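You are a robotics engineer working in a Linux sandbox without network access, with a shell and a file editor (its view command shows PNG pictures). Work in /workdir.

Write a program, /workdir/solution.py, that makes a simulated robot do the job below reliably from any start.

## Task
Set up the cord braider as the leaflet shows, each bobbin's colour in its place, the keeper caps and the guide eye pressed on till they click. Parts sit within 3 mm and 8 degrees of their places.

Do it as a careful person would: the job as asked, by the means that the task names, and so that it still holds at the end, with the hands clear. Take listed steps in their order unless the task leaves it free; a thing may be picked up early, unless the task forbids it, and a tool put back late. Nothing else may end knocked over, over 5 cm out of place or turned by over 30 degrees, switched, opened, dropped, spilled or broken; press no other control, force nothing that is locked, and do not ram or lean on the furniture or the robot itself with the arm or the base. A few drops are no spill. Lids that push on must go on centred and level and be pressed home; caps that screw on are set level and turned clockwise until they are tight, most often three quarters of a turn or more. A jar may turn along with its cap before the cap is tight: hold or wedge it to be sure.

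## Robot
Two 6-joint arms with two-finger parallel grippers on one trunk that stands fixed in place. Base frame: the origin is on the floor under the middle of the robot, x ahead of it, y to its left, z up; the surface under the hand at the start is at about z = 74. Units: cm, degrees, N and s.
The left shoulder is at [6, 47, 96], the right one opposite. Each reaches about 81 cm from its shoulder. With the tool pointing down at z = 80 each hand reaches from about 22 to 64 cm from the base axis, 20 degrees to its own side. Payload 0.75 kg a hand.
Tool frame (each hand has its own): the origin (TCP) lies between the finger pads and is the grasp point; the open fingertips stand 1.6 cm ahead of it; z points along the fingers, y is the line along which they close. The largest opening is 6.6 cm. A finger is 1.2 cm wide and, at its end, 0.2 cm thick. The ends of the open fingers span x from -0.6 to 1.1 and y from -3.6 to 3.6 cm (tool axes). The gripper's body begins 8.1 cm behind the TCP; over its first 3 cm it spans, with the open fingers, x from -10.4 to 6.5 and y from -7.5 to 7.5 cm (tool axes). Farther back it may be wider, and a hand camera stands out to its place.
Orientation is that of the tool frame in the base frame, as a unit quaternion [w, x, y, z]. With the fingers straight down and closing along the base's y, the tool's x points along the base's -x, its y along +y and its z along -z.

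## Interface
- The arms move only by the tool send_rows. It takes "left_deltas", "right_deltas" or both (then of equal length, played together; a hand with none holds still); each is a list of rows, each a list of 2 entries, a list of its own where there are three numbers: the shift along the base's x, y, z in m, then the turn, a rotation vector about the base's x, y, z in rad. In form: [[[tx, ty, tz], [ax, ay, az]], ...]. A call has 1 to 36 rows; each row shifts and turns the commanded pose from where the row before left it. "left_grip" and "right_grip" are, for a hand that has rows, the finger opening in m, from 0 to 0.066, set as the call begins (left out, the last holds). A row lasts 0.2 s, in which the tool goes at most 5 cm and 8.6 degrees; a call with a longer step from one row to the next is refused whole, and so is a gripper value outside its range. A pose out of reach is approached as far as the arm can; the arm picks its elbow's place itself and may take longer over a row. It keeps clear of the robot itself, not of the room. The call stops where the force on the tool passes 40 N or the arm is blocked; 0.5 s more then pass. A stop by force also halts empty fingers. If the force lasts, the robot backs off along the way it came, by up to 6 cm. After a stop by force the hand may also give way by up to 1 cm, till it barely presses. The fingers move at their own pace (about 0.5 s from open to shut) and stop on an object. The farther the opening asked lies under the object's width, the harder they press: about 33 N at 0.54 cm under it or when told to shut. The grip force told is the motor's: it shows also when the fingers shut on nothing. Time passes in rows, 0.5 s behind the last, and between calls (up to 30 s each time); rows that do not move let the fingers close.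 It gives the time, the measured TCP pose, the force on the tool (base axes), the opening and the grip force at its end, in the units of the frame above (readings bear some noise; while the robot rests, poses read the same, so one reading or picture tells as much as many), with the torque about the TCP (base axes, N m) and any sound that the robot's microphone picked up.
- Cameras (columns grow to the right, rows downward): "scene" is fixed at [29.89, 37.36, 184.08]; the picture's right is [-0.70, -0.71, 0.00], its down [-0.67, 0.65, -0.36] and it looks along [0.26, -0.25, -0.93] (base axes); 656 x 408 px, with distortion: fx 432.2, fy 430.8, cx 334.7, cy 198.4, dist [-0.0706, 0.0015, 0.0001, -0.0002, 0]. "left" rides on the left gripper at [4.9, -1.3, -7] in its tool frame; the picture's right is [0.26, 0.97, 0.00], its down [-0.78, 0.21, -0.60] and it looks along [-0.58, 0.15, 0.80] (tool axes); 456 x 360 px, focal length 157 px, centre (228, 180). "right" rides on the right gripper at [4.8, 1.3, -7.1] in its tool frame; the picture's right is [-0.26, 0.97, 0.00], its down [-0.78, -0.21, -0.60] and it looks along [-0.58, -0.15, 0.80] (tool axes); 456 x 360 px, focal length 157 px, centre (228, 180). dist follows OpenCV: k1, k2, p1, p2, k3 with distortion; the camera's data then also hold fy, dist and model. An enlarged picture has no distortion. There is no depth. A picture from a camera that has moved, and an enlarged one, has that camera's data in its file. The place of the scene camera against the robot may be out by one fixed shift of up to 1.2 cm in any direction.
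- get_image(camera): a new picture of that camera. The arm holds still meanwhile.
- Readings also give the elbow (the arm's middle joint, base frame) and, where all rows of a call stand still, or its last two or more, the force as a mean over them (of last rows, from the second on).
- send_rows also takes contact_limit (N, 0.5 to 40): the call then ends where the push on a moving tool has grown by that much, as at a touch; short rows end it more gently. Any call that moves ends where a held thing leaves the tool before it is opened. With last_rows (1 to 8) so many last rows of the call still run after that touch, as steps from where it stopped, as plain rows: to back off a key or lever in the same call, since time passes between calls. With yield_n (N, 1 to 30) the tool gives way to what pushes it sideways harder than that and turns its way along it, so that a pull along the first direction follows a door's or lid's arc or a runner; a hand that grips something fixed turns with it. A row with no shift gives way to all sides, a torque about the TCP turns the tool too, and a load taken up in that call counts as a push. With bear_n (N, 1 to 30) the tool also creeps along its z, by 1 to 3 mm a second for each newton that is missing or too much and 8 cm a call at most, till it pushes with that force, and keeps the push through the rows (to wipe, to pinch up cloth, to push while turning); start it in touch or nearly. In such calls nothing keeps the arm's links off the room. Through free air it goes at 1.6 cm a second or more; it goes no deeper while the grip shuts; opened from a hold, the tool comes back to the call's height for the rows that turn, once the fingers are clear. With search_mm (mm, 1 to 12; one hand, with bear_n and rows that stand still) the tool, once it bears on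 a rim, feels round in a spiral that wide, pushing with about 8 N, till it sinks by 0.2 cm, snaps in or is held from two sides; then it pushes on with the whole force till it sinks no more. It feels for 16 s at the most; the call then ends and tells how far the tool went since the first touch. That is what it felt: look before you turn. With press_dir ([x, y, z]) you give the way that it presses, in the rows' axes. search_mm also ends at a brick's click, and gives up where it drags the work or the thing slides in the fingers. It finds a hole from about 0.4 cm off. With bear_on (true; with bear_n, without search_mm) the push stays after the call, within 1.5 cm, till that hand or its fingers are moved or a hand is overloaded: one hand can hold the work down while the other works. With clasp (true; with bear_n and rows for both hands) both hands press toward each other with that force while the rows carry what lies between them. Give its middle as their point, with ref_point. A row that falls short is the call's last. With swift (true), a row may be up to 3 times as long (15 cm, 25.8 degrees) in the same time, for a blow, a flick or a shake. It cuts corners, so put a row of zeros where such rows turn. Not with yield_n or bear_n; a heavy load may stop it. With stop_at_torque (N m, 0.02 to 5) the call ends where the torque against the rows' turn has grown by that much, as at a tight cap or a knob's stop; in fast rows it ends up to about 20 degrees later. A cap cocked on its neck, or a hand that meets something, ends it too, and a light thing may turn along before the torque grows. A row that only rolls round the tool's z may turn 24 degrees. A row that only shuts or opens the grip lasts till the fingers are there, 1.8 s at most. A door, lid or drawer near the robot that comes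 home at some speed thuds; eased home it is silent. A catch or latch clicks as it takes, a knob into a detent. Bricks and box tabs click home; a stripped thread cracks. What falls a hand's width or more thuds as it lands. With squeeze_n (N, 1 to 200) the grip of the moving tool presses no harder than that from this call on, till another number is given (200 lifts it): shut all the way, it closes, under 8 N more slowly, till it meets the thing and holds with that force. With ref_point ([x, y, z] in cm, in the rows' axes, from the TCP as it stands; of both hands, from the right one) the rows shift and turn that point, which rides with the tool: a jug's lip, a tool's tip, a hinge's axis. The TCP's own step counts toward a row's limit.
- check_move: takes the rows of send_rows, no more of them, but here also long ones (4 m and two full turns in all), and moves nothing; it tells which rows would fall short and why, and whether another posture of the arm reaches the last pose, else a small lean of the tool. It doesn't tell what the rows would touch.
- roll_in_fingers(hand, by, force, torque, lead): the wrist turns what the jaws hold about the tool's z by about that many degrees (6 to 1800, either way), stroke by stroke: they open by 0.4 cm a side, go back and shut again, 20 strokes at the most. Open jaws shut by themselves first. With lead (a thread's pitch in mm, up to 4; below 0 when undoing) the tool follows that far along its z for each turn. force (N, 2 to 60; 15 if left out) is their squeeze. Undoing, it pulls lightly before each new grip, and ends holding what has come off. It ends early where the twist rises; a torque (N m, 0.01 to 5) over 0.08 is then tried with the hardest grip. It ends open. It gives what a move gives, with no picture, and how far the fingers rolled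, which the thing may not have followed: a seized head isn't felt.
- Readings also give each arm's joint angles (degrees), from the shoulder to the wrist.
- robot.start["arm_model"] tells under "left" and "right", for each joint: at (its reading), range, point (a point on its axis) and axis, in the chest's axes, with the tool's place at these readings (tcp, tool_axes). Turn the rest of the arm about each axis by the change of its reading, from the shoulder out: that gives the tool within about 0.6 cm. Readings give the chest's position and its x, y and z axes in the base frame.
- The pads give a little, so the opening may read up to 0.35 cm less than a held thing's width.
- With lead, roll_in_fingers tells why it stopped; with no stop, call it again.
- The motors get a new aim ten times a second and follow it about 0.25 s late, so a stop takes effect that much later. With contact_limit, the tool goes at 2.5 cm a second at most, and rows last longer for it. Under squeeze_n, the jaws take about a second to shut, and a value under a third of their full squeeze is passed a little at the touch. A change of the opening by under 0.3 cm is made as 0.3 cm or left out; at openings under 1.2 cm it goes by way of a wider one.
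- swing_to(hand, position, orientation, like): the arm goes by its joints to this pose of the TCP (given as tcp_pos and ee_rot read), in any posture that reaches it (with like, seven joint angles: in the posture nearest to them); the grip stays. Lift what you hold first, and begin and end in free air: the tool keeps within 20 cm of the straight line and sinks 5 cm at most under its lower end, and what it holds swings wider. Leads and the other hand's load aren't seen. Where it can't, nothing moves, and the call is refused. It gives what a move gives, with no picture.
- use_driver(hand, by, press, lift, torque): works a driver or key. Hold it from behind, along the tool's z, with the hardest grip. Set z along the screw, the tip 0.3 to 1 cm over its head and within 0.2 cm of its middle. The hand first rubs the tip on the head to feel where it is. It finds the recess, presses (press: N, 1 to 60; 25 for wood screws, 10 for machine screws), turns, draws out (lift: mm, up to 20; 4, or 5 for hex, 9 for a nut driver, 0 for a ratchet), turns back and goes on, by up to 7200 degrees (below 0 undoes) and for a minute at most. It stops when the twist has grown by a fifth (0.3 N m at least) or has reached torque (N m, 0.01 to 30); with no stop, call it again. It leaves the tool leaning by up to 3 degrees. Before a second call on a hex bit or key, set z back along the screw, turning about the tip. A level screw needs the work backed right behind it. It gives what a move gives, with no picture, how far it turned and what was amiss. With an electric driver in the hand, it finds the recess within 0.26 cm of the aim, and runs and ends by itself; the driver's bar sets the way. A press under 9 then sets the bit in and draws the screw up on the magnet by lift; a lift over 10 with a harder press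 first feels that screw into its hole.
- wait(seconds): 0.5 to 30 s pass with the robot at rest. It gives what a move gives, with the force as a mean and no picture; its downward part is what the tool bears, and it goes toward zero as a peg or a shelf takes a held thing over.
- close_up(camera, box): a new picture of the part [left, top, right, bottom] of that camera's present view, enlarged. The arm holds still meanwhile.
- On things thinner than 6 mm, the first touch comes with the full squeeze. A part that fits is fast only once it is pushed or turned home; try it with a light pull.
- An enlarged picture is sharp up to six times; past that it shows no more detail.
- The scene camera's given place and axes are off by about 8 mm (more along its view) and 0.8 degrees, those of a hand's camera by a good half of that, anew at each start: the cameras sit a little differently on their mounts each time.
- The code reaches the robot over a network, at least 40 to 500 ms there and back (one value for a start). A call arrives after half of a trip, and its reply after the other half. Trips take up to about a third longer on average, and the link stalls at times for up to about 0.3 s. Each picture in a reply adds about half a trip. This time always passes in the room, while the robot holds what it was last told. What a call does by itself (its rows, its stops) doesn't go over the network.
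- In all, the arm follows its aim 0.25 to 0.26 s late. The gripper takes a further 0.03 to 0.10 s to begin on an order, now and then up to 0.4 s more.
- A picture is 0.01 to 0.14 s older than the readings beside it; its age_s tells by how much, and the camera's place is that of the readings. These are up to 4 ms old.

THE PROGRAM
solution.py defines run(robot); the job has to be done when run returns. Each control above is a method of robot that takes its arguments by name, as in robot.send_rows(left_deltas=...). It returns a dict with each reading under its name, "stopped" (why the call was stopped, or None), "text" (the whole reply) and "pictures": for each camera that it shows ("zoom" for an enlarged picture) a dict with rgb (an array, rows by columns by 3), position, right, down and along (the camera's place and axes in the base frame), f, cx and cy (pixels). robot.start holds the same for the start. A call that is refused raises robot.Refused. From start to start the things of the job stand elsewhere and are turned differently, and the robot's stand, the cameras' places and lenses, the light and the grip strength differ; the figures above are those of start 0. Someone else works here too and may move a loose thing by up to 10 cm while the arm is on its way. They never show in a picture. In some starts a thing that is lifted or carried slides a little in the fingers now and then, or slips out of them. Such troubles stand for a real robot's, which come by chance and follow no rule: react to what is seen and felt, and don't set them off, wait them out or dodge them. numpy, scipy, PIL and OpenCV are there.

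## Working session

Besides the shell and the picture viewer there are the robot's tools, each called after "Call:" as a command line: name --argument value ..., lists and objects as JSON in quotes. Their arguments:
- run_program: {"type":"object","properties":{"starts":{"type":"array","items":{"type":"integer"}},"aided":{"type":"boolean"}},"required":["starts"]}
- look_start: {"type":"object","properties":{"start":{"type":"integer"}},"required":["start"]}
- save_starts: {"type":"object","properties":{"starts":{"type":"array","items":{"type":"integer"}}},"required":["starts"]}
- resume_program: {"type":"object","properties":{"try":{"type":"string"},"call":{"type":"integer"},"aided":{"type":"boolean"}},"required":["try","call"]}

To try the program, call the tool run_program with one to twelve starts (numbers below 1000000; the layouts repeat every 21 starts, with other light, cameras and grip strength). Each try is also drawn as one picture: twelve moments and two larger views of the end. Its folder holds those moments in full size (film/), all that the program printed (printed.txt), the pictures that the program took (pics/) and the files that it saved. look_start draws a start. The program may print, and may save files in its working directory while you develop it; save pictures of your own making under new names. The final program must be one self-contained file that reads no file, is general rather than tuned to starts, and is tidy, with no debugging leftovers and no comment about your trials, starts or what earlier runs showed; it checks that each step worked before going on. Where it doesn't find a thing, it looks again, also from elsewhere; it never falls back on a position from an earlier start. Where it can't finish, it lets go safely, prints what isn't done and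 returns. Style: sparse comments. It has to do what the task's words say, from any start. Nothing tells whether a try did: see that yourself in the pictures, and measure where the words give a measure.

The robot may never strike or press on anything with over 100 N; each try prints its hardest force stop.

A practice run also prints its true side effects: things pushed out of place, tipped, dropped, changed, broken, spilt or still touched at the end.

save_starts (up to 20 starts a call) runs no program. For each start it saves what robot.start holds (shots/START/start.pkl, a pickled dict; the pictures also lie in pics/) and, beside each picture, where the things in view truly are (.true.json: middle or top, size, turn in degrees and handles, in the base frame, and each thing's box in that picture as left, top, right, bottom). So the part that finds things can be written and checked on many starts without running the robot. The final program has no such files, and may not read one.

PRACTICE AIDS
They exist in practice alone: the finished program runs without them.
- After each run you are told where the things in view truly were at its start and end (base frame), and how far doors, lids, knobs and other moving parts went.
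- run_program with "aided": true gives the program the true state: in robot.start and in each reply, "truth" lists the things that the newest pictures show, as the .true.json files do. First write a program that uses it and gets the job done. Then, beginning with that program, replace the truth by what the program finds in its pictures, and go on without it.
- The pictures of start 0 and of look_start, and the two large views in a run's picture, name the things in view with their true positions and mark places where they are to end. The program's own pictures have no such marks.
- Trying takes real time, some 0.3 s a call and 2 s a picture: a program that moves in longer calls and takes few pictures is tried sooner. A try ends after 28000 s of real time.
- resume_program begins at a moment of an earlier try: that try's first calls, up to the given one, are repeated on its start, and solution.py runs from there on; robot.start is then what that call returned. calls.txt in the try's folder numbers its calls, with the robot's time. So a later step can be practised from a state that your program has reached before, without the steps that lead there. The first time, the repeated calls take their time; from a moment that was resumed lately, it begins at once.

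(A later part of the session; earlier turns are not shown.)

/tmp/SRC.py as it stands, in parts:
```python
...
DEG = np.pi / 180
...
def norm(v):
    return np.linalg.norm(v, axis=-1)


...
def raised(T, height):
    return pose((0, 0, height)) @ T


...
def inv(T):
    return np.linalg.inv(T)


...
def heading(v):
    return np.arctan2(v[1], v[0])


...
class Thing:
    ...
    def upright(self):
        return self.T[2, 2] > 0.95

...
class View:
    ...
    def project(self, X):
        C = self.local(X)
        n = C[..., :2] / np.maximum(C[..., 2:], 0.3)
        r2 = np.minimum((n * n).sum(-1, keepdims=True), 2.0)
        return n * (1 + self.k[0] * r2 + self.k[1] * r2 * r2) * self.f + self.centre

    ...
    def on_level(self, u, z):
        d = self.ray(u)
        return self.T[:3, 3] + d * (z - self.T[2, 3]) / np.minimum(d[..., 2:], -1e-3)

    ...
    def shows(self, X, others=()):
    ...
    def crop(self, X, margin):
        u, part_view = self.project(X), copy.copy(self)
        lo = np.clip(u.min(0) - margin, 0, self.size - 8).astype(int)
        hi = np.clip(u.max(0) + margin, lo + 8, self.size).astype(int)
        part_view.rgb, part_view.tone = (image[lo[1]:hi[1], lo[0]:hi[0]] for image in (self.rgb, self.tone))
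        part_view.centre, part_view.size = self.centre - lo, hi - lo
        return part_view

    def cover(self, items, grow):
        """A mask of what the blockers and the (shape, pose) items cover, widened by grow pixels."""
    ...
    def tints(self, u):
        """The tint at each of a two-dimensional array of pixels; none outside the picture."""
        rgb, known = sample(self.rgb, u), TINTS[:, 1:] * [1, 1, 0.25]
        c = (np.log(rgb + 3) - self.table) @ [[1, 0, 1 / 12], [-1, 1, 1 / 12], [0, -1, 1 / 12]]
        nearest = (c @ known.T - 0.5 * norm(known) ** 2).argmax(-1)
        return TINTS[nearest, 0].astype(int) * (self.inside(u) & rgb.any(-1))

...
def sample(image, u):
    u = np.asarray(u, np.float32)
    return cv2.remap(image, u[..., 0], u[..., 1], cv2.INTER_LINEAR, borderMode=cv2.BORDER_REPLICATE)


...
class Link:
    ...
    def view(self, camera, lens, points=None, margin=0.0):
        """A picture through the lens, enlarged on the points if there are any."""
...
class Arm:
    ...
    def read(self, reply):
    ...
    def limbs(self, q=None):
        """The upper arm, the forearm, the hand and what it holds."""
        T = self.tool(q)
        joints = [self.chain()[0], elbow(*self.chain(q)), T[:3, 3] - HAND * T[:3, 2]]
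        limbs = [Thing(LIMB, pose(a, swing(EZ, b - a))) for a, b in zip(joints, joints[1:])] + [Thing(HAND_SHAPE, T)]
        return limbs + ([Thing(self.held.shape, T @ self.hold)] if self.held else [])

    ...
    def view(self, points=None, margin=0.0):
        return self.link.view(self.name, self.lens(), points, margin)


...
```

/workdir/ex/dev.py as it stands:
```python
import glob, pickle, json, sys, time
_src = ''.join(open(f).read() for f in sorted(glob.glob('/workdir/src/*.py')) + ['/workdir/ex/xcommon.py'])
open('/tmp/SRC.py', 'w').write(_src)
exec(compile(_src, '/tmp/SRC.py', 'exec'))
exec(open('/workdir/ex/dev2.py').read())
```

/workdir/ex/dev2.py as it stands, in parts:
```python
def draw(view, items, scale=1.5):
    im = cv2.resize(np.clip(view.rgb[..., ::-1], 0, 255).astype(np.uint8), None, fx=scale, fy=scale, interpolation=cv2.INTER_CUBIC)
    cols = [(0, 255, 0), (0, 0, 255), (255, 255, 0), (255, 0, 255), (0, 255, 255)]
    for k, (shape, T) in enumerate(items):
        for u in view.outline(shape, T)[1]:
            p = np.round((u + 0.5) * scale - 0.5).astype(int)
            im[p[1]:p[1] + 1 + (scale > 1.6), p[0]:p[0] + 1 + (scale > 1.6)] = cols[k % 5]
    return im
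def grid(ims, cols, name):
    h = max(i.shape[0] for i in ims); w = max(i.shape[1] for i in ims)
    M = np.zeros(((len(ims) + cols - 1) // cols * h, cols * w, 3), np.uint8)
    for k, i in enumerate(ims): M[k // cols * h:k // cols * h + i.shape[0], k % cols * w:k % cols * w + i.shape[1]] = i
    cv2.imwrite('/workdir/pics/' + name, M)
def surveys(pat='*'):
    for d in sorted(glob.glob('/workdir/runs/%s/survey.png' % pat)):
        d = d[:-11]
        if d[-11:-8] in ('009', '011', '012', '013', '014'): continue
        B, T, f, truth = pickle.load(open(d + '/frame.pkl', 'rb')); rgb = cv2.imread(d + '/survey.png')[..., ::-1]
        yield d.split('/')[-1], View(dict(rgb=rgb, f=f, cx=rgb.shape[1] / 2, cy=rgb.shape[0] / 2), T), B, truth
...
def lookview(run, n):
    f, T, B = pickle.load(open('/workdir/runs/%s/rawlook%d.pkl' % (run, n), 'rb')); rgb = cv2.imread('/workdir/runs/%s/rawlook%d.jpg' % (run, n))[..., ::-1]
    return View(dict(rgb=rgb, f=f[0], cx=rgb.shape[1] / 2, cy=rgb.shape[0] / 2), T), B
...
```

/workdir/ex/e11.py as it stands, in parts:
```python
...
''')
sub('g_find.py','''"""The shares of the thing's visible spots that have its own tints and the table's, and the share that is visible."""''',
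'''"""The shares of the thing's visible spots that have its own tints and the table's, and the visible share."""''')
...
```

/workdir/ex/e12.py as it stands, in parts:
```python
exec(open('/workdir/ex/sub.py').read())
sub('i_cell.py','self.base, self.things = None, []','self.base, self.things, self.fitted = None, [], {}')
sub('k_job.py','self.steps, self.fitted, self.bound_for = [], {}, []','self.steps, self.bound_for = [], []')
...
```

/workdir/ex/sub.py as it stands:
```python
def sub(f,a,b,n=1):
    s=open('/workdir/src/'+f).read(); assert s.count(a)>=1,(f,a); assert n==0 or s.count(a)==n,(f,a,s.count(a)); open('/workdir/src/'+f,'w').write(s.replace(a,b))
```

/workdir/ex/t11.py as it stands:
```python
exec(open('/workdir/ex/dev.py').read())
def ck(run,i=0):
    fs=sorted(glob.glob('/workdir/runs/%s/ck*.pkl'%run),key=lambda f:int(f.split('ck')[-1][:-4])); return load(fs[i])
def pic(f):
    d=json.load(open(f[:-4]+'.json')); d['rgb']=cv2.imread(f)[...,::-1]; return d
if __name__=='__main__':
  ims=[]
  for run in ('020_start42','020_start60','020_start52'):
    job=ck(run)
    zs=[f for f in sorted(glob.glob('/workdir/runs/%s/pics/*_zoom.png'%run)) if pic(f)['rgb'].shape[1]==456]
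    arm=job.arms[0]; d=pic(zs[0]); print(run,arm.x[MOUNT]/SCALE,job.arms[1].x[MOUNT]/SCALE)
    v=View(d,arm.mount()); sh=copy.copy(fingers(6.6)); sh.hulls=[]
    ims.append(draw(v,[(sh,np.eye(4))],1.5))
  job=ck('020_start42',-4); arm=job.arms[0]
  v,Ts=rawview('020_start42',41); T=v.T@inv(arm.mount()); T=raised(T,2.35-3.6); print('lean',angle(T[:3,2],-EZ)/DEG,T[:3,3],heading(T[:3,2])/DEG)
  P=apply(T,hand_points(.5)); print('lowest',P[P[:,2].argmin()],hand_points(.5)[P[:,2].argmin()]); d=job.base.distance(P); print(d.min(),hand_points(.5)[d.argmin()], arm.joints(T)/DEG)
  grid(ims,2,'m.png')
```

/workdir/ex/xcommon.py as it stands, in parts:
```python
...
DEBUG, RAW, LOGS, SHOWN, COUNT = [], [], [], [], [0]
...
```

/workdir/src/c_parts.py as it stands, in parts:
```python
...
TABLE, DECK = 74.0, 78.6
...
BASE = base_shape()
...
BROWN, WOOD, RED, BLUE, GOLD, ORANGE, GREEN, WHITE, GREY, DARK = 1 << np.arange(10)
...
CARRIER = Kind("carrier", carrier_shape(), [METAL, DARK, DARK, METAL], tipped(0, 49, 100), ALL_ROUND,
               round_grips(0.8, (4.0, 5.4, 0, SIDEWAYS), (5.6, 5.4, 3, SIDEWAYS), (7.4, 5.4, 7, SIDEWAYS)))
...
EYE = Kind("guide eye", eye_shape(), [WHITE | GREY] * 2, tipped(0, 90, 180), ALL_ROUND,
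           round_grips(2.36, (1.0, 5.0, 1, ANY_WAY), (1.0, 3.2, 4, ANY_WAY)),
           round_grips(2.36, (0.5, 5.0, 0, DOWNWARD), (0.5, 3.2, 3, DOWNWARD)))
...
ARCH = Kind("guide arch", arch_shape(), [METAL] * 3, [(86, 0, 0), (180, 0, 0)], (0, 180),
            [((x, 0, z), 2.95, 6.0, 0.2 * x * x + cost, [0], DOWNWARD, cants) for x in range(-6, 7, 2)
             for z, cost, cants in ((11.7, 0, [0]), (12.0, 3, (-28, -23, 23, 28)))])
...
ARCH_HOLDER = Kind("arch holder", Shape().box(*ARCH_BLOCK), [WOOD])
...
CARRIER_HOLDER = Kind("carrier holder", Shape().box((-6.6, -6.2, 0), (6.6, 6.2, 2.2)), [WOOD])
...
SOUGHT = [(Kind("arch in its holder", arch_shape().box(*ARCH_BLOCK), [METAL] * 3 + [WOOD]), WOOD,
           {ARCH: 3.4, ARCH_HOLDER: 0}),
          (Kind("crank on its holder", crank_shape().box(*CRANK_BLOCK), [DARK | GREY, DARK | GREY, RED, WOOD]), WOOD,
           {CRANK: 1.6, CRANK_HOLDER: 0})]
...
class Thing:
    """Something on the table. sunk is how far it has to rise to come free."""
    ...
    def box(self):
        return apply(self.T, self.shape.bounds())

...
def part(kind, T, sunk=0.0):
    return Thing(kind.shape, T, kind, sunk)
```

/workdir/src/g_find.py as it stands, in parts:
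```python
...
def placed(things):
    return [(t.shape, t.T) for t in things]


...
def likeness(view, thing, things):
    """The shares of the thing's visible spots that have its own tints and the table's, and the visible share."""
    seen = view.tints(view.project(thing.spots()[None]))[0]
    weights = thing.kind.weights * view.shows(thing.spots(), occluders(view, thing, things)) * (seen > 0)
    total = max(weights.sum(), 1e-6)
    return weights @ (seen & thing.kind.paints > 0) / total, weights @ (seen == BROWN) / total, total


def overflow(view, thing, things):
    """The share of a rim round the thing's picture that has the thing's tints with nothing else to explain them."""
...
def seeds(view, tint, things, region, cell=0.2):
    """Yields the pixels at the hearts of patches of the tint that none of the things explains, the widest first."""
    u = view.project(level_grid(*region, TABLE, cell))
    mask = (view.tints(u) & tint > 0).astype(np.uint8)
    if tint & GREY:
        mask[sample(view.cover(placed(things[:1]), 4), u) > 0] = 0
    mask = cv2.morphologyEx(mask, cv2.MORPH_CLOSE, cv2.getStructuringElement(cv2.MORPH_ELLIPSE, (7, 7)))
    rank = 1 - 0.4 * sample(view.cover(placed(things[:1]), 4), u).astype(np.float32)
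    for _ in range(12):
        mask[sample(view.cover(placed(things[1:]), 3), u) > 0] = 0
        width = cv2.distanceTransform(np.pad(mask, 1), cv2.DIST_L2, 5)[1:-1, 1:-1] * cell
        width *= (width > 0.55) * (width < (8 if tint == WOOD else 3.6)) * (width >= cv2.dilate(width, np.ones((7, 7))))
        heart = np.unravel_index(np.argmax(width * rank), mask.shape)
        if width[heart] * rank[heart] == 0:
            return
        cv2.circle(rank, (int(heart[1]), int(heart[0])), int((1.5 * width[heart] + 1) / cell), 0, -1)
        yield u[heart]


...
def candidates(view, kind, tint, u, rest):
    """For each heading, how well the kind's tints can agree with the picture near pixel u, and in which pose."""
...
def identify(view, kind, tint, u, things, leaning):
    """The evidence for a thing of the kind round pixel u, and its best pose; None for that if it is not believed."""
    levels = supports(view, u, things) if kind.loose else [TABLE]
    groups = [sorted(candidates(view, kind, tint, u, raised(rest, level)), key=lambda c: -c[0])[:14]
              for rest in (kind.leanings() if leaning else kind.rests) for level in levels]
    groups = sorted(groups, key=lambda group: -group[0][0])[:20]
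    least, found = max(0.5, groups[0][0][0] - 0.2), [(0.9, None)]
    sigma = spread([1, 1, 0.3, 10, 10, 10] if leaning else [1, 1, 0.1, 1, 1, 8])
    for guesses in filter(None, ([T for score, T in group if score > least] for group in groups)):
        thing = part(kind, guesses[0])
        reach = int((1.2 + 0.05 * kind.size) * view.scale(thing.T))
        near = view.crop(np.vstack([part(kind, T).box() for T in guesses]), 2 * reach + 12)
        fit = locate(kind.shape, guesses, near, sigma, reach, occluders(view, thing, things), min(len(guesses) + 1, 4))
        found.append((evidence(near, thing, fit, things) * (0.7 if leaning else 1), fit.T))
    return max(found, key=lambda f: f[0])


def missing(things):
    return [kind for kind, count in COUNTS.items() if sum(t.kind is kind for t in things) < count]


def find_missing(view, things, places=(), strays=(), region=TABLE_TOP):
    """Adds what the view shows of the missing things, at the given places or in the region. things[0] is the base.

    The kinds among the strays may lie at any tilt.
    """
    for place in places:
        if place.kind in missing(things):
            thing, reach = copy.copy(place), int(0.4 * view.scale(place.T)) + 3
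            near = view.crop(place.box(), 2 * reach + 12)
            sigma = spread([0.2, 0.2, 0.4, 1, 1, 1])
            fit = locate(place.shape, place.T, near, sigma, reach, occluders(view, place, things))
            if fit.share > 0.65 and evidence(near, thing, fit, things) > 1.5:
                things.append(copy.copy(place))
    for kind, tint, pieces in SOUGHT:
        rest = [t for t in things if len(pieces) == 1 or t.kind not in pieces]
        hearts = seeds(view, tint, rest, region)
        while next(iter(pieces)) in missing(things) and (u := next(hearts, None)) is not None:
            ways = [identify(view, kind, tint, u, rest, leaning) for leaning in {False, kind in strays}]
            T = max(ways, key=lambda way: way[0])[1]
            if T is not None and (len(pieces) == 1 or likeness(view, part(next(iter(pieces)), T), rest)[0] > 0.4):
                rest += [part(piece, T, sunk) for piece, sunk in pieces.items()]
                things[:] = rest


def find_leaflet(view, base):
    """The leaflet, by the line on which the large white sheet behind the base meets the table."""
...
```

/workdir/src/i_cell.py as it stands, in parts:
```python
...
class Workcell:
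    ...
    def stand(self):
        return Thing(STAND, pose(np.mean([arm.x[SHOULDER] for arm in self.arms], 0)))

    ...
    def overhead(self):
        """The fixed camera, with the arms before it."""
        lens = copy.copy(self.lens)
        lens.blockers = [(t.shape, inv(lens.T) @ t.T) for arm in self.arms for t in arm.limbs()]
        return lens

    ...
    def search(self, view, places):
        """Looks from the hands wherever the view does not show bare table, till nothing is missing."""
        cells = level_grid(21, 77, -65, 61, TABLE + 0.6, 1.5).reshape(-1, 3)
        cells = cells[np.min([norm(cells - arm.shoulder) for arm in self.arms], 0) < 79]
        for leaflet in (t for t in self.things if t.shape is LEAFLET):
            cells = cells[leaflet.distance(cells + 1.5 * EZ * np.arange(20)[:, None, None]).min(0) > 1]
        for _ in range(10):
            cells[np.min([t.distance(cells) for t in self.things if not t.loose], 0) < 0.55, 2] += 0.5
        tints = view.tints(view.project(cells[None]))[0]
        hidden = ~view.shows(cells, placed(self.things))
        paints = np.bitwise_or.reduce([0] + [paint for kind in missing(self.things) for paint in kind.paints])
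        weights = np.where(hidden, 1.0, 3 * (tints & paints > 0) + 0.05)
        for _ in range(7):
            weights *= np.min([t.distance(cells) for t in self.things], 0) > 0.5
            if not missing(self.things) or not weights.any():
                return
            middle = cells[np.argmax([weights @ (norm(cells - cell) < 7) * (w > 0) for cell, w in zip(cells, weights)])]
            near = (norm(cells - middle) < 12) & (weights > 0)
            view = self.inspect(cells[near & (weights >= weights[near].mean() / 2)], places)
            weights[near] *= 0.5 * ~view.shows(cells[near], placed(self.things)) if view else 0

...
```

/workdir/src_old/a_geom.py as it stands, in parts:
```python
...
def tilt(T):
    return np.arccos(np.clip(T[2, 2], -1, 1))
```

View /workdir/pics/m.png

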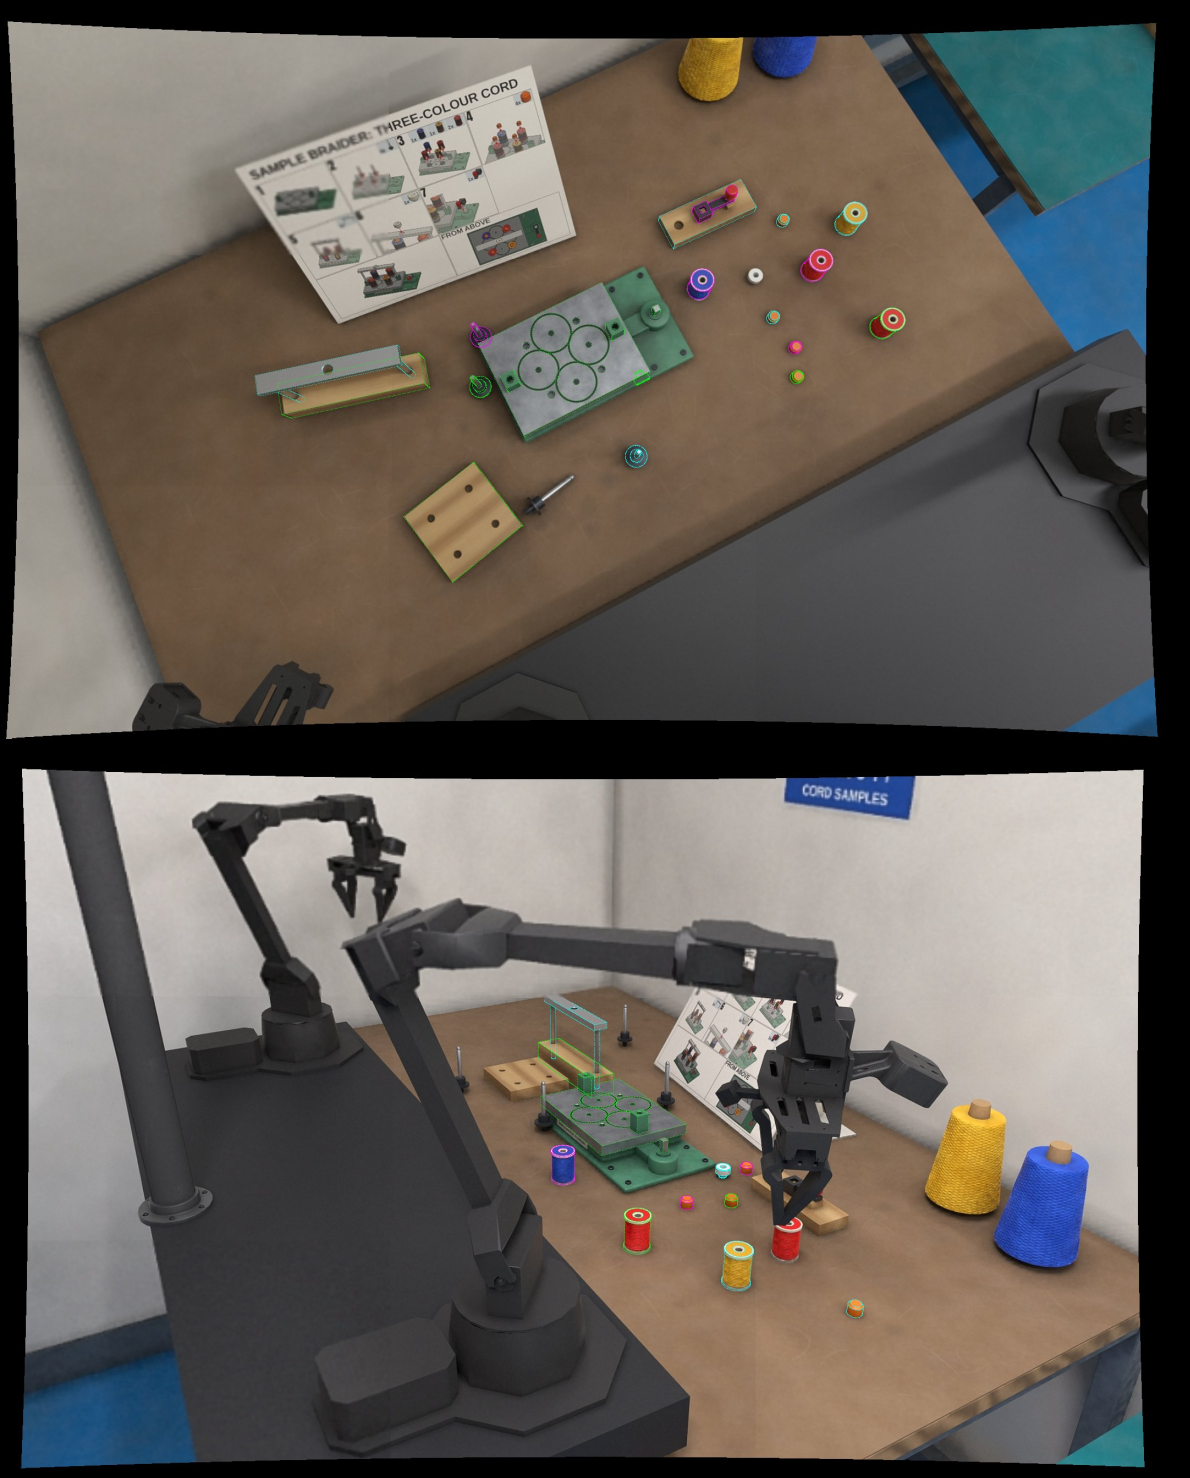

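```bash
cd /workdir; cat > ex/t34.py <<'E'
__name__='x'; exec(open('/workdir/ex/t11.py').read())
_id=identify
def identify(view,kind,tint,u,things,leaning):
    LOGS.clear(); r=_id(view,kind,tint,u,things,leaning)
    if kind in (CARRIER,EYE,CARRIER_HOLDER): print(kind.name,view.on_level(u,75)[:2],'ev %.1f'%r[0],[('%.2f %d own %.2f vis %.2f %s sp %.2f up %.1f'%(*l[2:],l[1][2,2])) for l in LOGS][:3])
    return r
for run,n in [a.split(':') for a in sys.argv[1:]]:
    v,B=lookview(run,int(n)); things=[Thing(BASE,B)]; things+=find_leaflet(v,B); print(run); find_missing(v,things); print([k.name for k in missing(things)])
E
python ex/t34.py 032_start189:0 032_start209:0 | cut -c1-190
```

```text
032_start189
carrier holder [38.32 41.84] ev 11.8 ['0.96 415 own 1.00 vis 1.00 True sp 0.00 up 1.0']
carrier [ 73.21 -62.43] ev 0.9 ['0.24 391 own 0.98 vis 1.00 True sp 0.71 up 0.6', '0.27 353 own 0.92 vis 1.00 True sp 0.69 up -0.2', '0.28 366 own 0.97 vis 1.00 True sp 0.56 up 1.0']
carrier [ 45.65 -60.85] ev 0.9 ['0.29 368 own 0.76 vis 1.00 True sp 0.37 up 1.0', '0.25 393 own 0.83 vis 1.00 True sp 0.42 up 0.7', '0.24 342 own 1.00 vis 1.00 True sp 0.32 up -0.2']
carrier [55.96 30.14] ev 9.0 ['0.90 383 own 0.92 vis 1.00 True sp 0.00 up 1.0', '0.35 313 own 0.65 vis 0.93 True sp 0.15 up 0.7', '0.52 211 own 0.29 vis 0.59 0.0 sp 0.55 up -0.1']
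carrier [63.89 26.18] ev 6.4 ['0.50 57 own 1.00 vis 0.07 0.0 sp 0.48 up -0.2', '0.49 257 own 0.95 vis 0.61 0.0 sp 0.07 up 0.7', '0.82 295 own 0.95 vis 0.82 True sp 0.00 up 1.0']
carrier [ 79.55 -65.41] ev 0.9 ['0.26 392 own 0.98 vis 0.90 True sp 0.42 up 0.7', '0.39 359 own 0.76 vis 1.00 True sp 0.45 up -0.2']
carrier [35.34 30.74] ev 0.9 ['0.52 374 own 0.78 vis 1.00 True sp 0.00 up -0.2', '0.44 381 own 0.73 vis 1.00 True sp 0.04 up 0.6', '0.46 427 own 0.52 vis 1.00 True sp 0.08 up 1.0']
carrier [ 80.54 -62.83] ev 0.9 ['0.26 385 own 0.99 vis 1.00 True sp 0.73 up 0.7', '0.27 354 own 0.99 vis 1.00 True sp 0.73 up -0.2']
carrier [ 80.54 -60.25] ev 0.9 ['0.30 353 own 0.99 vis 0.92 True sp 0.42 up -0.2', '0.28 385 own 0.99 vis 0.90 True sp 0.33 up 0.7', '0.14 370 own 0.92 vis 0.66 True sp 0.22 up 1.0']
carrier [34.95 14.08] ev 3.6 ['0.74 419 own 0.59 vis 1.00 True sp 0.00 up 1.0', '0.41 377 own 0.39 vis 1.00 True sp 0.00 up 0.7', '0.19 371 own 0.50 vis 1.00 True sp 0.16 up -0.2']
carrier [ 76.97 -65.01] ev 0.9 ['0.40 357 own 0.68 vis 1.00 True sp 0.41 up -0.2', '0.28 365 own 0.97 vis 1.00 True sp 0.56 up 1.0', '0.32 388 own 0.77 vis 1.00 True sp 0.45 up 0.6']
carrier [ 78.56 -67.98] ev 0.9 ['0.26 388 own 0.98 vis 0.90 True sp 0.42 up 0.7', '0.29 353 own 0.89 vis 0.95 True sp 0.50 up -0.2']
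carrier [ 51.2  -65.21] ev 0.9 ['0.35 364 own 0.74 vis 1.00 True sp 0.25 up 0.7', '0.38 364 own 0.72 vis 1.00 True sp 0.24 up -0.2']
guide eye [48.03  6.95] ev 2.3 ['0.00 0 own 0.00 vis 0.00 0.0 sp 0.00 up 1.0', '0.00 0 own 0.00 vis 0.00 0.0 sp 0.00 up 1.0', '0.00 0 own 0.00 vis 0.00 0.0 sp 0.00 up 1.0']
['carrier']
032_start209
carrier holder [43.65 36.64] ev 7.9 ['0.93 380 own 0.75 vis 1.00 True sp 0.00 up 1.0']
carrier [21.57  3.53] ev 0.9 ['0.12 392 own 0.84 vis 1.00 True sp 0.54 up 1.0', '0.12 364 own 0.88 vis 1.00 True sp 0.56 up 0.7', '0.21 274 own 1.00 vis 1.00 True sp 0.74 up -0.2']
carrier [ 21.37 -12.83] ev 0.9 ['0.17 391 own 1.00 vis 1.00 True sp 1.00 up 1.0', '0.28 381 own 1.00 vis 1.00 True sp 1.00 up 0.7', '0.38 295 own 1.00 vis 1.00 True sp 0.61 up -0.2']
carrier [ 20.58 -52.46] ev 0.9 ['0.17 368 own 0.83 vis 1.00 True sp 0.53 up 1.0', '0.30 517 own 1.00 vis 1.00 True sp 0.86 up 0.6', '0.24 344 own 0.76 vis 1.00 True sp 0.50 up -0.2']
carrier [ 20.58 -47.72] ev 0.9 ['0.10 377 own 1.00 vis 1.00 True sp 0.83 up 1.0', '0.24 515 own 0.91 vis 1.00 True sp 0.63 up 0.6', '0.28 342 own 0.75 vis 1.00 True sp 0.54 up -0.2']
carrier [ 20.58 -42.99] ev 0.9 ['0.17 378 own 1.00 vis 1.00 True sp 1.00 up 1.0', '0.24 518 own 1.00 vis 1.00 True sp 0.93 up 0.6', '0.24 338 own 0.76 vis 1.00 True sp 0.54 up -0.2']
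carrier [ 20.58 -38.26] ev 0.9 ['0.14 379 own 1.00 vis 1.00 True sp 1.00 up 1.0', '0.19 372 own 1.00 vis 1.00 True sp 1.00 up 0.6', '0.28 329 own 0.76 vis 1.00 True sp 0.55 up -0.2']
carrier [ 20.58 -33.53] ev 0.9 ['0.20 387 own 1.00 vis 1.00 True sp 1.00 up 1.0', '0.17 372 own 0.89 vis 1.00 True sp 0.63 up 0.7', '0.34 330 own 0.76 vis 1.00 True sp 0.55 up -0.2']
carrier [ 20.58 -27.82] ev 0.9 ['0.21 384 own 1.00 vis 1.00 True sp 0.95 up 1.0', '0.27 378 own 1.00 vis 1.00 True sp 1.00 up 0.7', '0.22 330 own 0.76 vis 1.00 True sp 0.54 up -0.1']
carrier [ 20.58 -23.08] ev 0.9 ['0.17 393 own 0.83 vis 1.00 True sp 0.59 up 1.0', '0.29 372 own 1.00 vis 1.00 True sp 1.00 up 0.7', '0.30 329 own 1.00 vis 1.00 True sp 1.00 up -0.2']
carrier [20.39 40.19] ev 0.9 ['0.03 397 own 0.91 vis 1.00 True sp 0.91 up 1.0', '0.09 364 own 0.91 vis 1.00 True sp 0.92 up 0.7', '0.23 258 own 0.22 vis 1.00 True sp 0.68 up -0.2']
carrier [20.19 44.13] ev 0.9 ['0.04 396 own 1.00 vis 1.00 True sp 0.90 up 1.0', '0.05 411 own 1.00 vis 1.00 True sp 0.90 up 0.7', '0.24 246 own 0.20 vis 1.00 True sp 0.69 up -0.2']
carrier [20.19 48.27] ev 0.9 ['0.03 395 own 1.00 vis 1.00 True sp 0.91 up 1.0', '0.05 412 own 1.00 vis 1.00 True sp 0.91 up 0.7', '0.15 237 own 1.00 vis 1.00 True sp 0.74 up -0.2']
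guide eye [ 57.05 -14.02] ev 8.4 ['0.59 290 own 0.91 vis 1.00 True sp 0.00 up 0.0', '0.91 315 own 0.93 vis 1.00 True sp 0.00 up 1.0', '0.63 315 own 0.96 vis 1.00 True sp 0.00 up -1.0']
['crank', 'carrier']
```

```bash
cd /workdir; cat > /tmp/e.py <<'E'
exec(open('/workdir/ex/sub.py').read())
sub('g_find.py','''        width = cv2.distanceTransform(np.pad(mask, 1), cv2.DIST_L2, 5)[1:-1, 1:-1] * cell
''','''        width = cv2.distanceTransform(mask, cv2.DIST_L2, 5) * cell
''')
sub('g_find.py','''    rank = 1 - 0.4 * sample(view.cover(placed(things[:1]), 4), u).astype(np.float32)
''','''    rank = np.pad(1 - 0.4 * sample(view.cover(placed(things[:1]), 4), u[4:-4, 4:-4]).astype(np.float32), 4)
''')
sub('g_find.py','''    for kind, tint, pieces in SOUGHT:
        rest = [t for t in things if len(pieces) == 1 or t.kind not in pieces]
        hearts = seeds(view, tint, rest, region)
        while next(iter(pieces)) in missing(things) and (u := next(hearts, None)) is not None:
            ways = [identify(view, kind, tint, u, rest, leaning) for leaning in {False, kind in strays}]
            T = max(ways, key=lambda way: way[0])[1]
            if T is not None and (len(pieces) == 1 or likeness(view, part(next(iter(pieces)), T), rest)[0] > 0.4):
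''','''    for (kind, tint, pieces), least in itertools.product(SOUGHT, (4.0, 0.9)):
        rest = [t for t in things if len(pieces) == 1 or t.kind not in pieces]
        hearts = seeds(view, tint, rest, region)
        while next(iter(pieces)) in missing(things) and (u := next(hearts, None)) is not None:
            ways = [identify(view, kind, tint, u, rest, leaning) for leaning in {False, kind in strays}]
            worth, T = max(ways, key=lambda way: way[0])
            if worth > least and (len(pieces) == 1 or likeness(view, part(next(iter(pieces)), T), rest)[0] > 0.4):
''')
sub('g_find.py','found = max(0.5, groups[0][0][0] - 0.2), [(0.9, None)]','found = max(0.5, groups[0][0][0] - 0.2), [(0, None)]')
sub('g_find.py','"""The evidence for a thing of the kind round pixel u, and its best pose; None for that if it is not believed."""','"""The evidence for a thing of the kind round pixel u, and the pose in which it best explains what shows."""')
sub('g_find.py','''    The kinds among the strays may lie at any tilt.
''','''    Of each kind, the clear finds are taken first. The kinds among the strays may lie at any tilt.
''')
sub('i_cell.py','''        """The fixed camera, with the arms before it."""
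        lens = copy.copy(self.lens)
        lens.blockers = [(t.shape, inv(lens.T) @ t.T) for arm in self.arms for t in arm.limbs()]
''','''        """The fixed camera, with the robot before it."""
        lens, body = copy.copy(self.lens), [self.stand()] + [limb for arm in self.arms for limb in arm.limbs()]
        lens.blockers = [(t.shape, inv(lens.T) @ t.T) for t in body]
''')
sub('i_cell.py','for _ in range(7):','for _ in range(12):')
E
python /tmp/e.py; python ex/t34.py 032_start209:0 | cut -c1-150; cat ex/d1.py; cat > /tmp/v.py <<'E'
__name__='x'; exec(open('/workdir/ex/t11.py').read())
v,B=lookview('032_start189',0); things=[Thing(BASE,B)]; u=v.project([35.34,30.74,75]); 
g=sorted(candidates(v,CARRIER,DARK,u,raised(CARRIER.rests[2],TABLE)),key=lambda c:-c[0])[:14]
print([(round(s,2),round(heading(T[:3,2])/DEG)) for s,T in g])
w,T=identify(v,CARRIER,DARK,u,things,False); print(w,T[:3,3],heading(T[:3,2])/DEG)
n=v.crop(part(CARRIER,T).box(),30)
grid([draw(n,[],3),draw(n,[(CARRIER.shape,g[0][1])],3),draw(n,[(CARRIER.shape,T)],3)],3,'m.png')
E
python /tmp/v.py
```

```text
032_start209
carrier holder [43.65 36.64] ev 7.9 ['0.93 380 own 0.75 vis 1.00 True sp 0.00 up 1.0']
carrier [ 68.88 -23.48] ev 0.0 ['0.24 397 own 1.00 vis 1.00 True sp 0.64 up 1.0', '0.30 362 own 1.00 vis 1.00 True sp 0.66 up 0.7', '0.39 257 own 0.99
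carrier [63.16 12.2 ] ev 7.3 ['0.64 327 own 0.98 vis 0.98 True sp 0.00 up 0.6', '0.81 366 own 0.98 vis 0.99 True sp 0.00 up 1.0', '0.61 209 own 0.85 v
carrier [73.41 44.13] ev 5.2 ['0.64 358 own 0.94 vis 1.00 True sp 0.01 up 0.7', '0.74 402 own 0.87 vis 1.00 True sp 0.00 up 1.0', '0.57 235 own 0.68 v
carrier [40.89 15.55] ev 5.3 ['0.52 303 own 0.81 vis 0.76 0.0 sp 0.02 up 0.7', '0.56 359 own 0.83 vis 0.98 True sp 0.02 up 0.7', '0.49 220 own 0.81 vi
carrier [51.93  0.96] ev 0.0 ['0.00 0 own 0.00 vis 0.00 0.0 sp 0.00 up -0.2', '0.48 60 own 0.50 vis 0.11 0.0 sp 0.00 up 0.7', '0.49 94 own 0.95 vis 0.
carrier [43.25  0.37] ev 0.0 ['0.36 61 own 1.00 vis 0.11 0.0 sp 0.00 up 0.7', '0.31 123 own 0.85 vis 0.21 0.0 sp 0.00 up 0.7', '0.39 369 own 0.64 vis 
carrier [57.25  0.18] ev 0.0 ['0.36 59 own 0.82 vis 0.09 0.0 sp 0.00 up 0.6', '0.35 157 own 0.61 vis 0.28 0.0 sp 0.00 up 0.6', '0.30 381 own 0.34 vis 
carrier [42.07  4.12] ev 0.0 ['0.52 66 own 1.00 vis 0.11 0.0 sp 0.00 up 0.7', '0.45 115 own 0.92 vis 0.22 0.0 sp 0.00 up 0.7', '0.39 105 own 0.06 vis 
carrier [46.41  0.18] ev 0.0 ['0.49 101 own 0.56 vis 0.16 0.0 sp 0.00 up 0.6', '0.31 62 own 0.69 vis 0.07 0.0 sp 0.00 up 0.7', '0.33 317 own 0.74 vis 
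carrier [42.07 10.62] ev 0.0 ['0.39 68 own 0.86 vis 0.11 0.0 sp 0.00 up 0.7', '0.46 153 own 0.88 vis 0.24 0.0 sp 0.00 up 0.6', '0.36 100 own 0.37 vis 
carrier [42.27  7.07] ev 2.6 ['0.65 510 own 0.76 vis 1.00 True sp 0.00 up 0.7', '0.51 107 own 0.99 vis 0.19 0.0 sp 0.00 up 0.6', '0.50 63 own 1.00 vis
carrier [47.98  9.44] ev 0.8 ['0.53 63 own 1.00 vis 0.10 0.0 sp 0.00 up 0.7', '0.45 107 own 0.99 vis 0.19 0.0 sp 0.00 up 0.7', '0.54 480 own 0.82 vis 
carrier [ 68.88 -23.48] ev 0.0 ['0.24 397 own 1.00 vis 1.00 True sp 0.64 up 1.0', '0.30 362 own 1.00 vis 1.00 True sp 0.66 up 0.7', '0.39 257 own 0.99
carrier [42.46 12.99] ev 1.7 ['0.45 68 own 0.93 vis 0.11 0.0 sp 0.00 up 0.7', '0.43 175 own 0.80 vis 0.30 0.0 sp 0.00 up 0.6', '0.60 497 own 0.73 vis 
guide eye [ 57.05 -14.02] ev 8.4 ['0.59 290 own 0.91 vis 1.00 True sp 0.00 up 0.0', '0.91 315 own 0.93 vis 1.00 True sp 0.00 up 1.0', '0.63 315 own 0.
['crank']
exec(open('/workdir/ex/dev.py').read())
import sys,time
ims=[]; crops=[]
for name,v,B,truth in surveys(sys.argv[1]):
    t0=time.time(); things=[Thing(BASE,B)]; things+=find_leaflet(v,B); LOGS.clear()
    find_missing(v,things)
    P=np.array([t['centre'] for t in truth]); mid=np.array([t.box().mean(0) for t in things[2:] if t.loose]); d=mid[:,None]-P; j=norm(d).argmin(1); e=d[np.arange(len(j)),j]; e-=np.median(e,0)
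    print(name,'%.0fs'%(time.time()-t0),'fits',len(LOGS),'missing',[k.name for k in missing(things)],'maxerr %.2f'%norm(e).max(),[(t.kind.name,round(np.degrees(np.arccos(t.T[2,2])))) for t in things[2:] if t.T[2,2]<.98],flush=True)
    if len(sys.argv)>2:
        for l in LOGS:
            if l[2]>.5 and l[5]>.3 and l[6] and (l[2]<.8 or l[7]>.1) and not (l[0]=='keeper cap' and l[1][2,2]<.5): print('  ',l[0],l[1][:3,3].round(1),round(l[1][2,2],1),np.round(l[2:],2))
    for t in things[2:]:
        if t.T[2,2]<.9: crops.append(cv2.resize(draw(v.crop(t.box(),12),[(t.shape,t.T)],2),None,fx=1,fy=1))
    v.rgb=draw(v,[(t.shape if t.shape is not LEAFLET else Shape().box((0,-21,0),(.1,21,29.7)),t.T) for t in things[1:]],1)[...,::-1].astype(np.float32)
    X=level_grid(18,85,-68,66,TABLE,0.1)[::-1,::-1]; ims.append(cv2.resize(sample(v.rgb,v.project(X))[...,::-1].astype(np.uint8),None,fx=.5,fy=.5,interpolation=cv2.INTER_AREA))
grid(ims[:8],2,'m.png')
if crops: grid(crops,4,'c.png')
[(np.float64(0.83), -80), (np.float64(0.76), -73), (np.float64(0.69), -86), (np.float64(0.59), 93), (np.float64(0.58), -153), (np.float64(0.58), -160), (np.float64(0.57), -166), (np.float64(0.57), 87), (np.float64(0.57), 100), (np.float64(0.57), 107), (np.float64(0.56), -66), (np.float64(0.56), -146), (np.float64(0.55), 73), (np.float64(0.55), 80)]
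0.43039357164807857 [34.91 32.63 75.97] -78.05094141613954
```

View /workdir/pics/m.png

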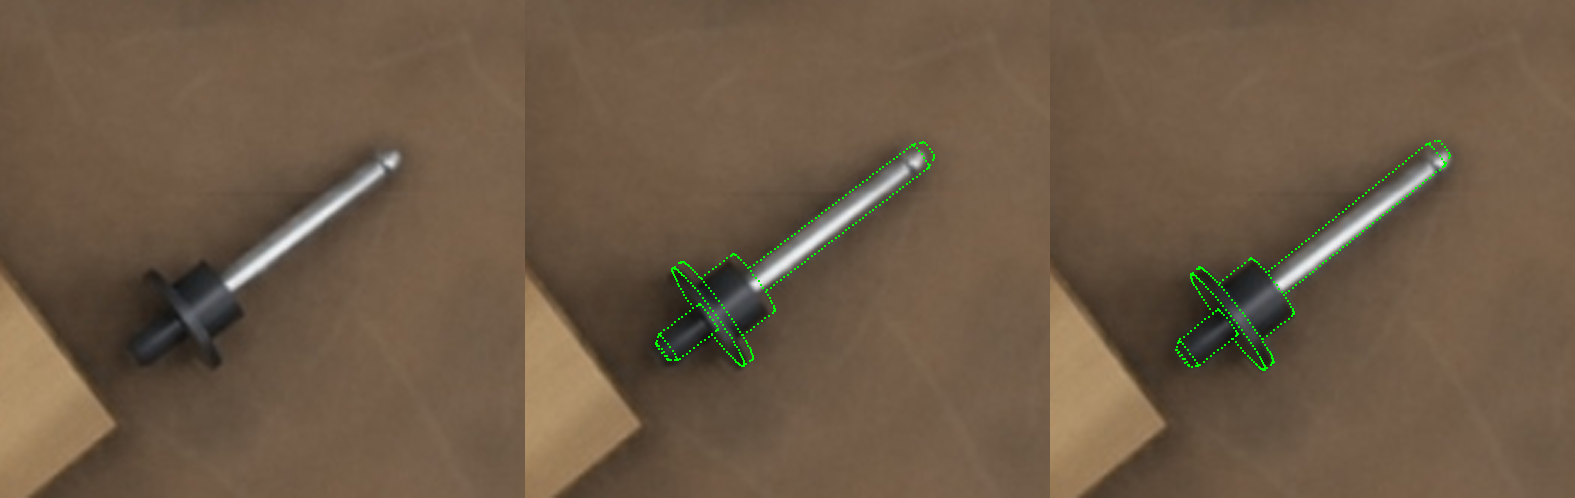

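```bash
cd /workdir; cat > /tmp/e.py <<'E'
exec(open('/workdir/ex/sub.py').read())
sub('i_cell.py','''        tints = view.tints(view.project(cells[None]))[0]
        hidden = ~view.shows(cells, placed(self.things))
        paints = np.bitwise_or.reduce([0] + [paint for kind in missing(self.things) for paint in kind.paints])
        weights = np.where(hidden, 1.0, 3 * (tints & paints > 0) + 0.05)
''','''        paints = np.bitwise_or.reduce([0] + [paint for kind in missing(self.things) for paint in kind.paints])
        hidden = ~view.shows(cells, placed(self.things))
        painted = view.tints(view.project(cells[None]))[0] & paints > 0
        alone = np.array([1 - (painted | hidden)[norm(cells - cell) < 4].mean() for cell in cells])
        weights = np.where(hidden, 1.0, painted * (1 + 40 * alone ** 4) + 0.05)
''')
sub('i_cell.py','''        """Looks from the hands wherever the view does not show bare table, till nothing is missing."""''','''        """Looks from the hands wherever the view does not show bare table, small patches first, till all is found."""''')
E
python /tmp/e.py; python ex/d1.py '*' | cut -c1-150
```

```text
015_start15 12s fits 49 missing [] maxerr 0.58 []
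016_start21 22s fits 75 missing [] maxerr 0.62 [('carrier', 99)]
016_start25 10s fits 42 missing [] maxerr 0.42 []
016_start30 9s fits 45 missing [] maxerr 0.46 [('carrier', 101)]
016_start31 30s fits 171 missing [] maxerr 16.30 [('carrier', 99), ('guide eye', 92)]
016_start33 65s fits 188 missing ['carrier'] maxerr 0.46 [('carrier', 51)]
016_start35 9s fits 41 missing [] maxerr 0.24 []
016_start39 9s fits 37 missing [] maxerr 0.26 []
016_start49 11s fits 42 missing [] maxerr 0.46 []
016_start53 11s fits 77 missing [] maxerr 0.69 []
016_start69 8s fits 39 missing [] maxerr 0.19 []
```

```bash
cd /workdir; sed "s#/workdir/src/#/workdir/ex/src_ctx8/#" ex/dev.py > /tmp/dev_old.py; sed "s#/workdir/ex/dev.py#/tmp/dev_old.py#" ex/d1.py > /tmp/d1_old.py; python /tmp/d1_old.py '016_start3[13]' | cut -c1-150; python ex/d1.py '016_start31' x | cut -c1-150
```

```text
016_start31 10s fits 79 missing [] maxerr 0.23 [('carrier', 99), ('guide eye', 90)]
016_start33 36s fits 116 missing ['carrier'] maxerr 0.46 [('carrier', 51)]
016_start31 33s fits 171 missing [] maxerr 16.30 [('carrier', 99), ('guide eye', 92)]
   blue bobbin [ 61.1 -53.5  75.9] -0.0 [  0.54 375.     0.78   1.     1.     0.  ]
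   carrier [34.3 23.1 76. ] -0.2 [  0.69 364.     0.92   1.     1.     0.  ]
   carrier [34.5 23.5 74.2] 0.6 [  0.55 396.     0.87   1.     1.     0.  ]
   carrier [34.3 23.1 76. ] -0.2 [  0.69 364.     0.92   1.     1.     0.  ]
   carrier [34.5 23.5 74.2] 0.6 [  0.55 396.     0.87   1.     1.     0.  ]
   guide eye [ 47.8 -29.2  75.2] -0.0 [  0.67 317.     0.91   1.     1.     0.  ]
   guide eye [ 47.3 -29.   74. ] 1.0 [  0.64 275.     0.22   1.     1.     0.34]
   guide eye [72.3  3.3 75.1] -0.0 [  0.91 332.     1.     0.84   1.     0.28]
```

```bash
cd /workdir; cat > /tmp/v.py <<'E'
__name__='x'; exec(open('/workdir/ex/t11.py').read())
for name,v,B,truth in surveys('016_start31'):
    things=[Thing(BASE,B)]; things+=find_leaflet(v,B); find_missing(v,things); e=[t for t in things if t.kind is EYE][0]; print(things[1].T[:3,3], [t for t in truth if 'eye' in t['name']])
    n=v.crop(e.box(),50); m=v.crop(np.array([[47.8,-29.2,75.2]]),60)
    grid([draw(n,[],3),draw(n,[(e.shape,e.T)],3),draw(m,[],3)],3,'m.png')
E
python /tmp/v.py
```

```text
[ 70.99 -17.8   74.  ] [{'name': 'ceramic guide eye', 'centre': [48.3, -29.8, 75.2], 'size': [2.4, 2.3, 1.8], 'yaw': 178.0, 'tilt': 90, 'foot_top_z': [73.7, 76.7]}]
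```

View /workdir/pics/m.png

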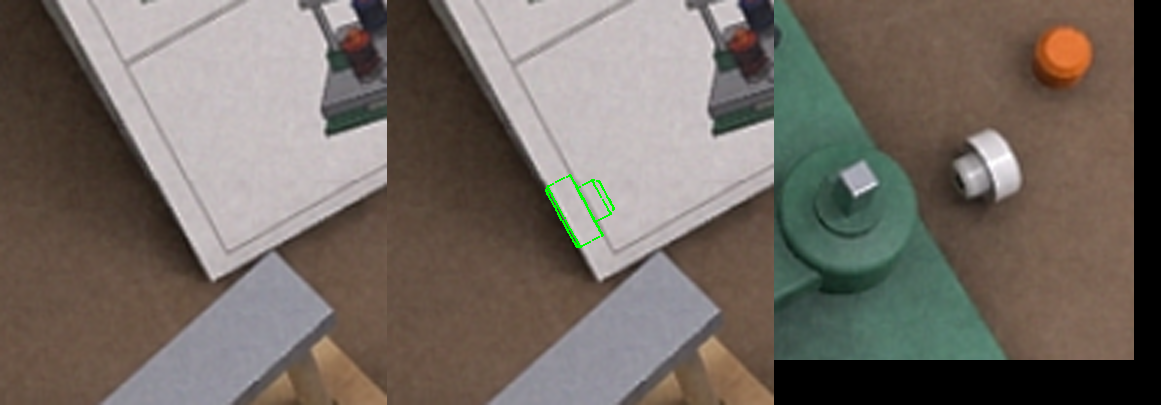

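```bash
cd /workdir; cat > /tmp/e.py <<'E'
exec(open('/workdir/ex/sub.py').read())
sub('g_find.py','''    for (kind, tint, pieces), least in itertools.product(SOUGHT, (4.0, 0.9)):''','''    for (kind, tint, pieces), most in itertools.product(SOUGHT, (0.12, 1)):''')
sub('g_find.py','''            worth, T = max(ways, key=lambda way: way[0])
            if worth > least and (len(pieces) == 1 or likeness(view, part(next(iter(pieces)), T), rest)[0] > 0.4):
                rest += [part(piece, T, sunk) for piece, sunk in pieces.items()]
                things[:] = rest
''','''            worth, T = max(ways, key=lambda way: way[0])
            if worth > 0.9 and overflow(view, part(kind, T), []) <= most:
                found = [part(piece, T, sunk) for piece, sunk in pieces.items()]
                if len(found) == 1 or likeness(view, found[0], rest)[0] > 0.4:
                    rest += found
                    things[:] = rest
''')
sub('g_find.py','''    Of each kind, the clear finds are taken first. The kinds among the strays may lie at any tilt.
''','''    Finds that stand out from their background are taken first. The kinds among the strays may lie at any tilt.
''')
E
python /tmp/e.py; cat > ex/t35.py <<'E'
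__name__='x'; exec(open(sys.argv[1] if (sys:=__import__('sys')) else 0).read())
for run in sorted(glob.glob('/workdir/runs/02[78]*/rawlook0.pkl')+glob.glob('/workdir/runs/032*/rawlook0.pkl')):
    run=run.split('/')[-2]; v,B=lookview(run,0); t=time.time()
    try:
        job=ck(run,0); ref=[t for t in job.things if t.loose]
    except Exception: ref=None
    things=[Thing(BASE,B)]; things+=find_leaflet(v,B); find_missing(v,things)
    bad=[(x.kind.name,x.T[:2,3].round(),round(x.T[2,2],1)) for x in things if x.loose and (min([norm((x.T-r.T)[:2,3]) for r in ref if r.kind is x.kind]+[9])>1.5 if ref else not x.upright())]
    print(run,'%.0f'%(time.time()-t),[k.name for k in missing(things)],bad,flush=True)
E
sed "s#/workdir/ex/dev.py#/tmp/dev_old.py#" ex/t11.py > /tmp/t11_old.py; sed -i 's#/tmp/SRC.py#/tmp/SRC_old.py#g' /tmp/dev_old.py
(python ex/t35.py /tmp/t11_old.py > /tmp/old.txt 2>&1 &) ; python ex/t35.py ex/t11.py > /tmp/new.txt 2>&1; sleep 5; python - <<'E'
o=open('/tmp/old.txt').read().split('\n'); n=open('/tmp/new.txt').read().split('\n')
for a,b in zip(o,n):
    if a.split(' ')[2:]!=b.split(' ')[2:] or '[] []' not in b: print(a.replace('array','').replace('np.float64','')[:140]); print('   NEW',b.replace('array','').replace('np.float64','')[13:150])
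E
```

```text
Still running in the background as job /tmp/bash_jobs.1000/159c7902fb84 (pid 4590).
```

```bash
cat /tmp/bash_jobs.1000/159c7902fb84/stdout | cut -c1-150
```

```text
027_start130 54 ['arch holder', 'guide arch'] []
   NEW 117 ['arch holder', 'guide arch'] []
027_start149 94 ['guide arch'] []
   NEW 123 ['guide arch'] []
027_start151 20 ['guide eye'] []
   NEW 16 ['guide eye'] []
027_start156 18 ['keeper cap'] [('guide arch', ([57., 35.]), (1.0))]
   NEW 13 ['keeper cap'] [('guide arch', ([57., 35.]), (1.0))]
027_start161 14 ['red bobbin', 'keeper cap'] []
   NEW 13 ['red bobbin', 'keeper cap'] []
027_start165 27 ['carrier'] []
   NEW 13 [] []
028_start176 13 [] []
   NEW 38 [] [('guide arch', ([61., 27.]), (1.0))]
032_start171 68 ['keeper cap', 'guide arch'] [('carrier', ([37., -2.]), (0.6)), ('carrier', ([36., -7.]), (0.6))]
   NEW 139 ['keeper cap', 'guide arch'] [('carrier', ([37., -2.]), (0.6)), ('carrier', ([36., -7.]), (0.6))]
032_start189 28 ['carrier'] [('guide eye', ([46.,  7.]), (-0.1))]
   NEW 38 ['carrier'] []
032_start209 33 ['crank', 'carrier'] [('keeper cap', ([ 50., -51.]), (-1.0))]
   NEW 67 ['crank'] [('keeper cap', ([ 50., -51.]), (-1.0)), ('carrier', ([37.,  4.]), (0.7))]
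032_start900 26 ['carrier'] []
   NEW 38 [] []
032_start908 28 ['carrier'] []
   NEW 46 [] []
032_start912 13 [] [('carrier', ([46., 45.]), (-0.2))]
   NEW 13 [] [('carrier', ([46., 45.]), (-0.2))]

   NEW 
```

```bash
cd /workdir; cat > /tmp/v.py <<'E'
__name__='x'; exec(open('/workdir/ex/t11.py').read())
ims=[]
for run in ('028_start176','027_start156'):
    v,B=lookview(run,0); things=[Thing(BASE,B)]; things+=find_leaflet(v,B); LOGS.clear(); find_missing(v,things)
    print([(l[0],l[1][:2,3],np.round(l[2:],2)) for l in LOGS if 'arch in' in l[0] and l[2]>0.45])
    a=[t for t in things if t.kind in (ARCH,ARCH_HOLDER)]; r=[t for t in ck(run,0).things if t.kind is ARCH][0]; print([x.T[:3,3] for x in a],r.T[:3,3])
    ims.append(draw(v.crop(r.box(),40),[(x.shape,x.T) for x in a],1.3))
grid(ims,2,'m.png')
E
python /tmp/v.py
```

```text
[('arch in its holder', array([59.97, 25.77]), array([  0.64, 668.  ,   0.63,   1.  ,   1.  ,   0.1 ])), ('arch in its holder', array([60.66, 27.49]), array([  0.77, 683.  ,   0.73,   1.  ,   1.  ,   0.  ]))]
[array([60.66, 27.49, 74.6 ]), array([60.66, 27.49, 74.6 ])] [59.97 25.77 74.62]
[('arch in its holder', array([56.32, 30.2 ]), array([  0.62, 587.  ,   0.64,   0.9 ,   0.  ,   0.14])), ('arch in its holder', array([57.46, 34.56]), array([  0.83, 682.  ,   0.7 ,   1.  ,   1.  ,   0.01]))]
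[array([57.46, 34.56, 74.34]), array([57.46, 34.56, 74.34])] [56.79 32.06 74.57]
```

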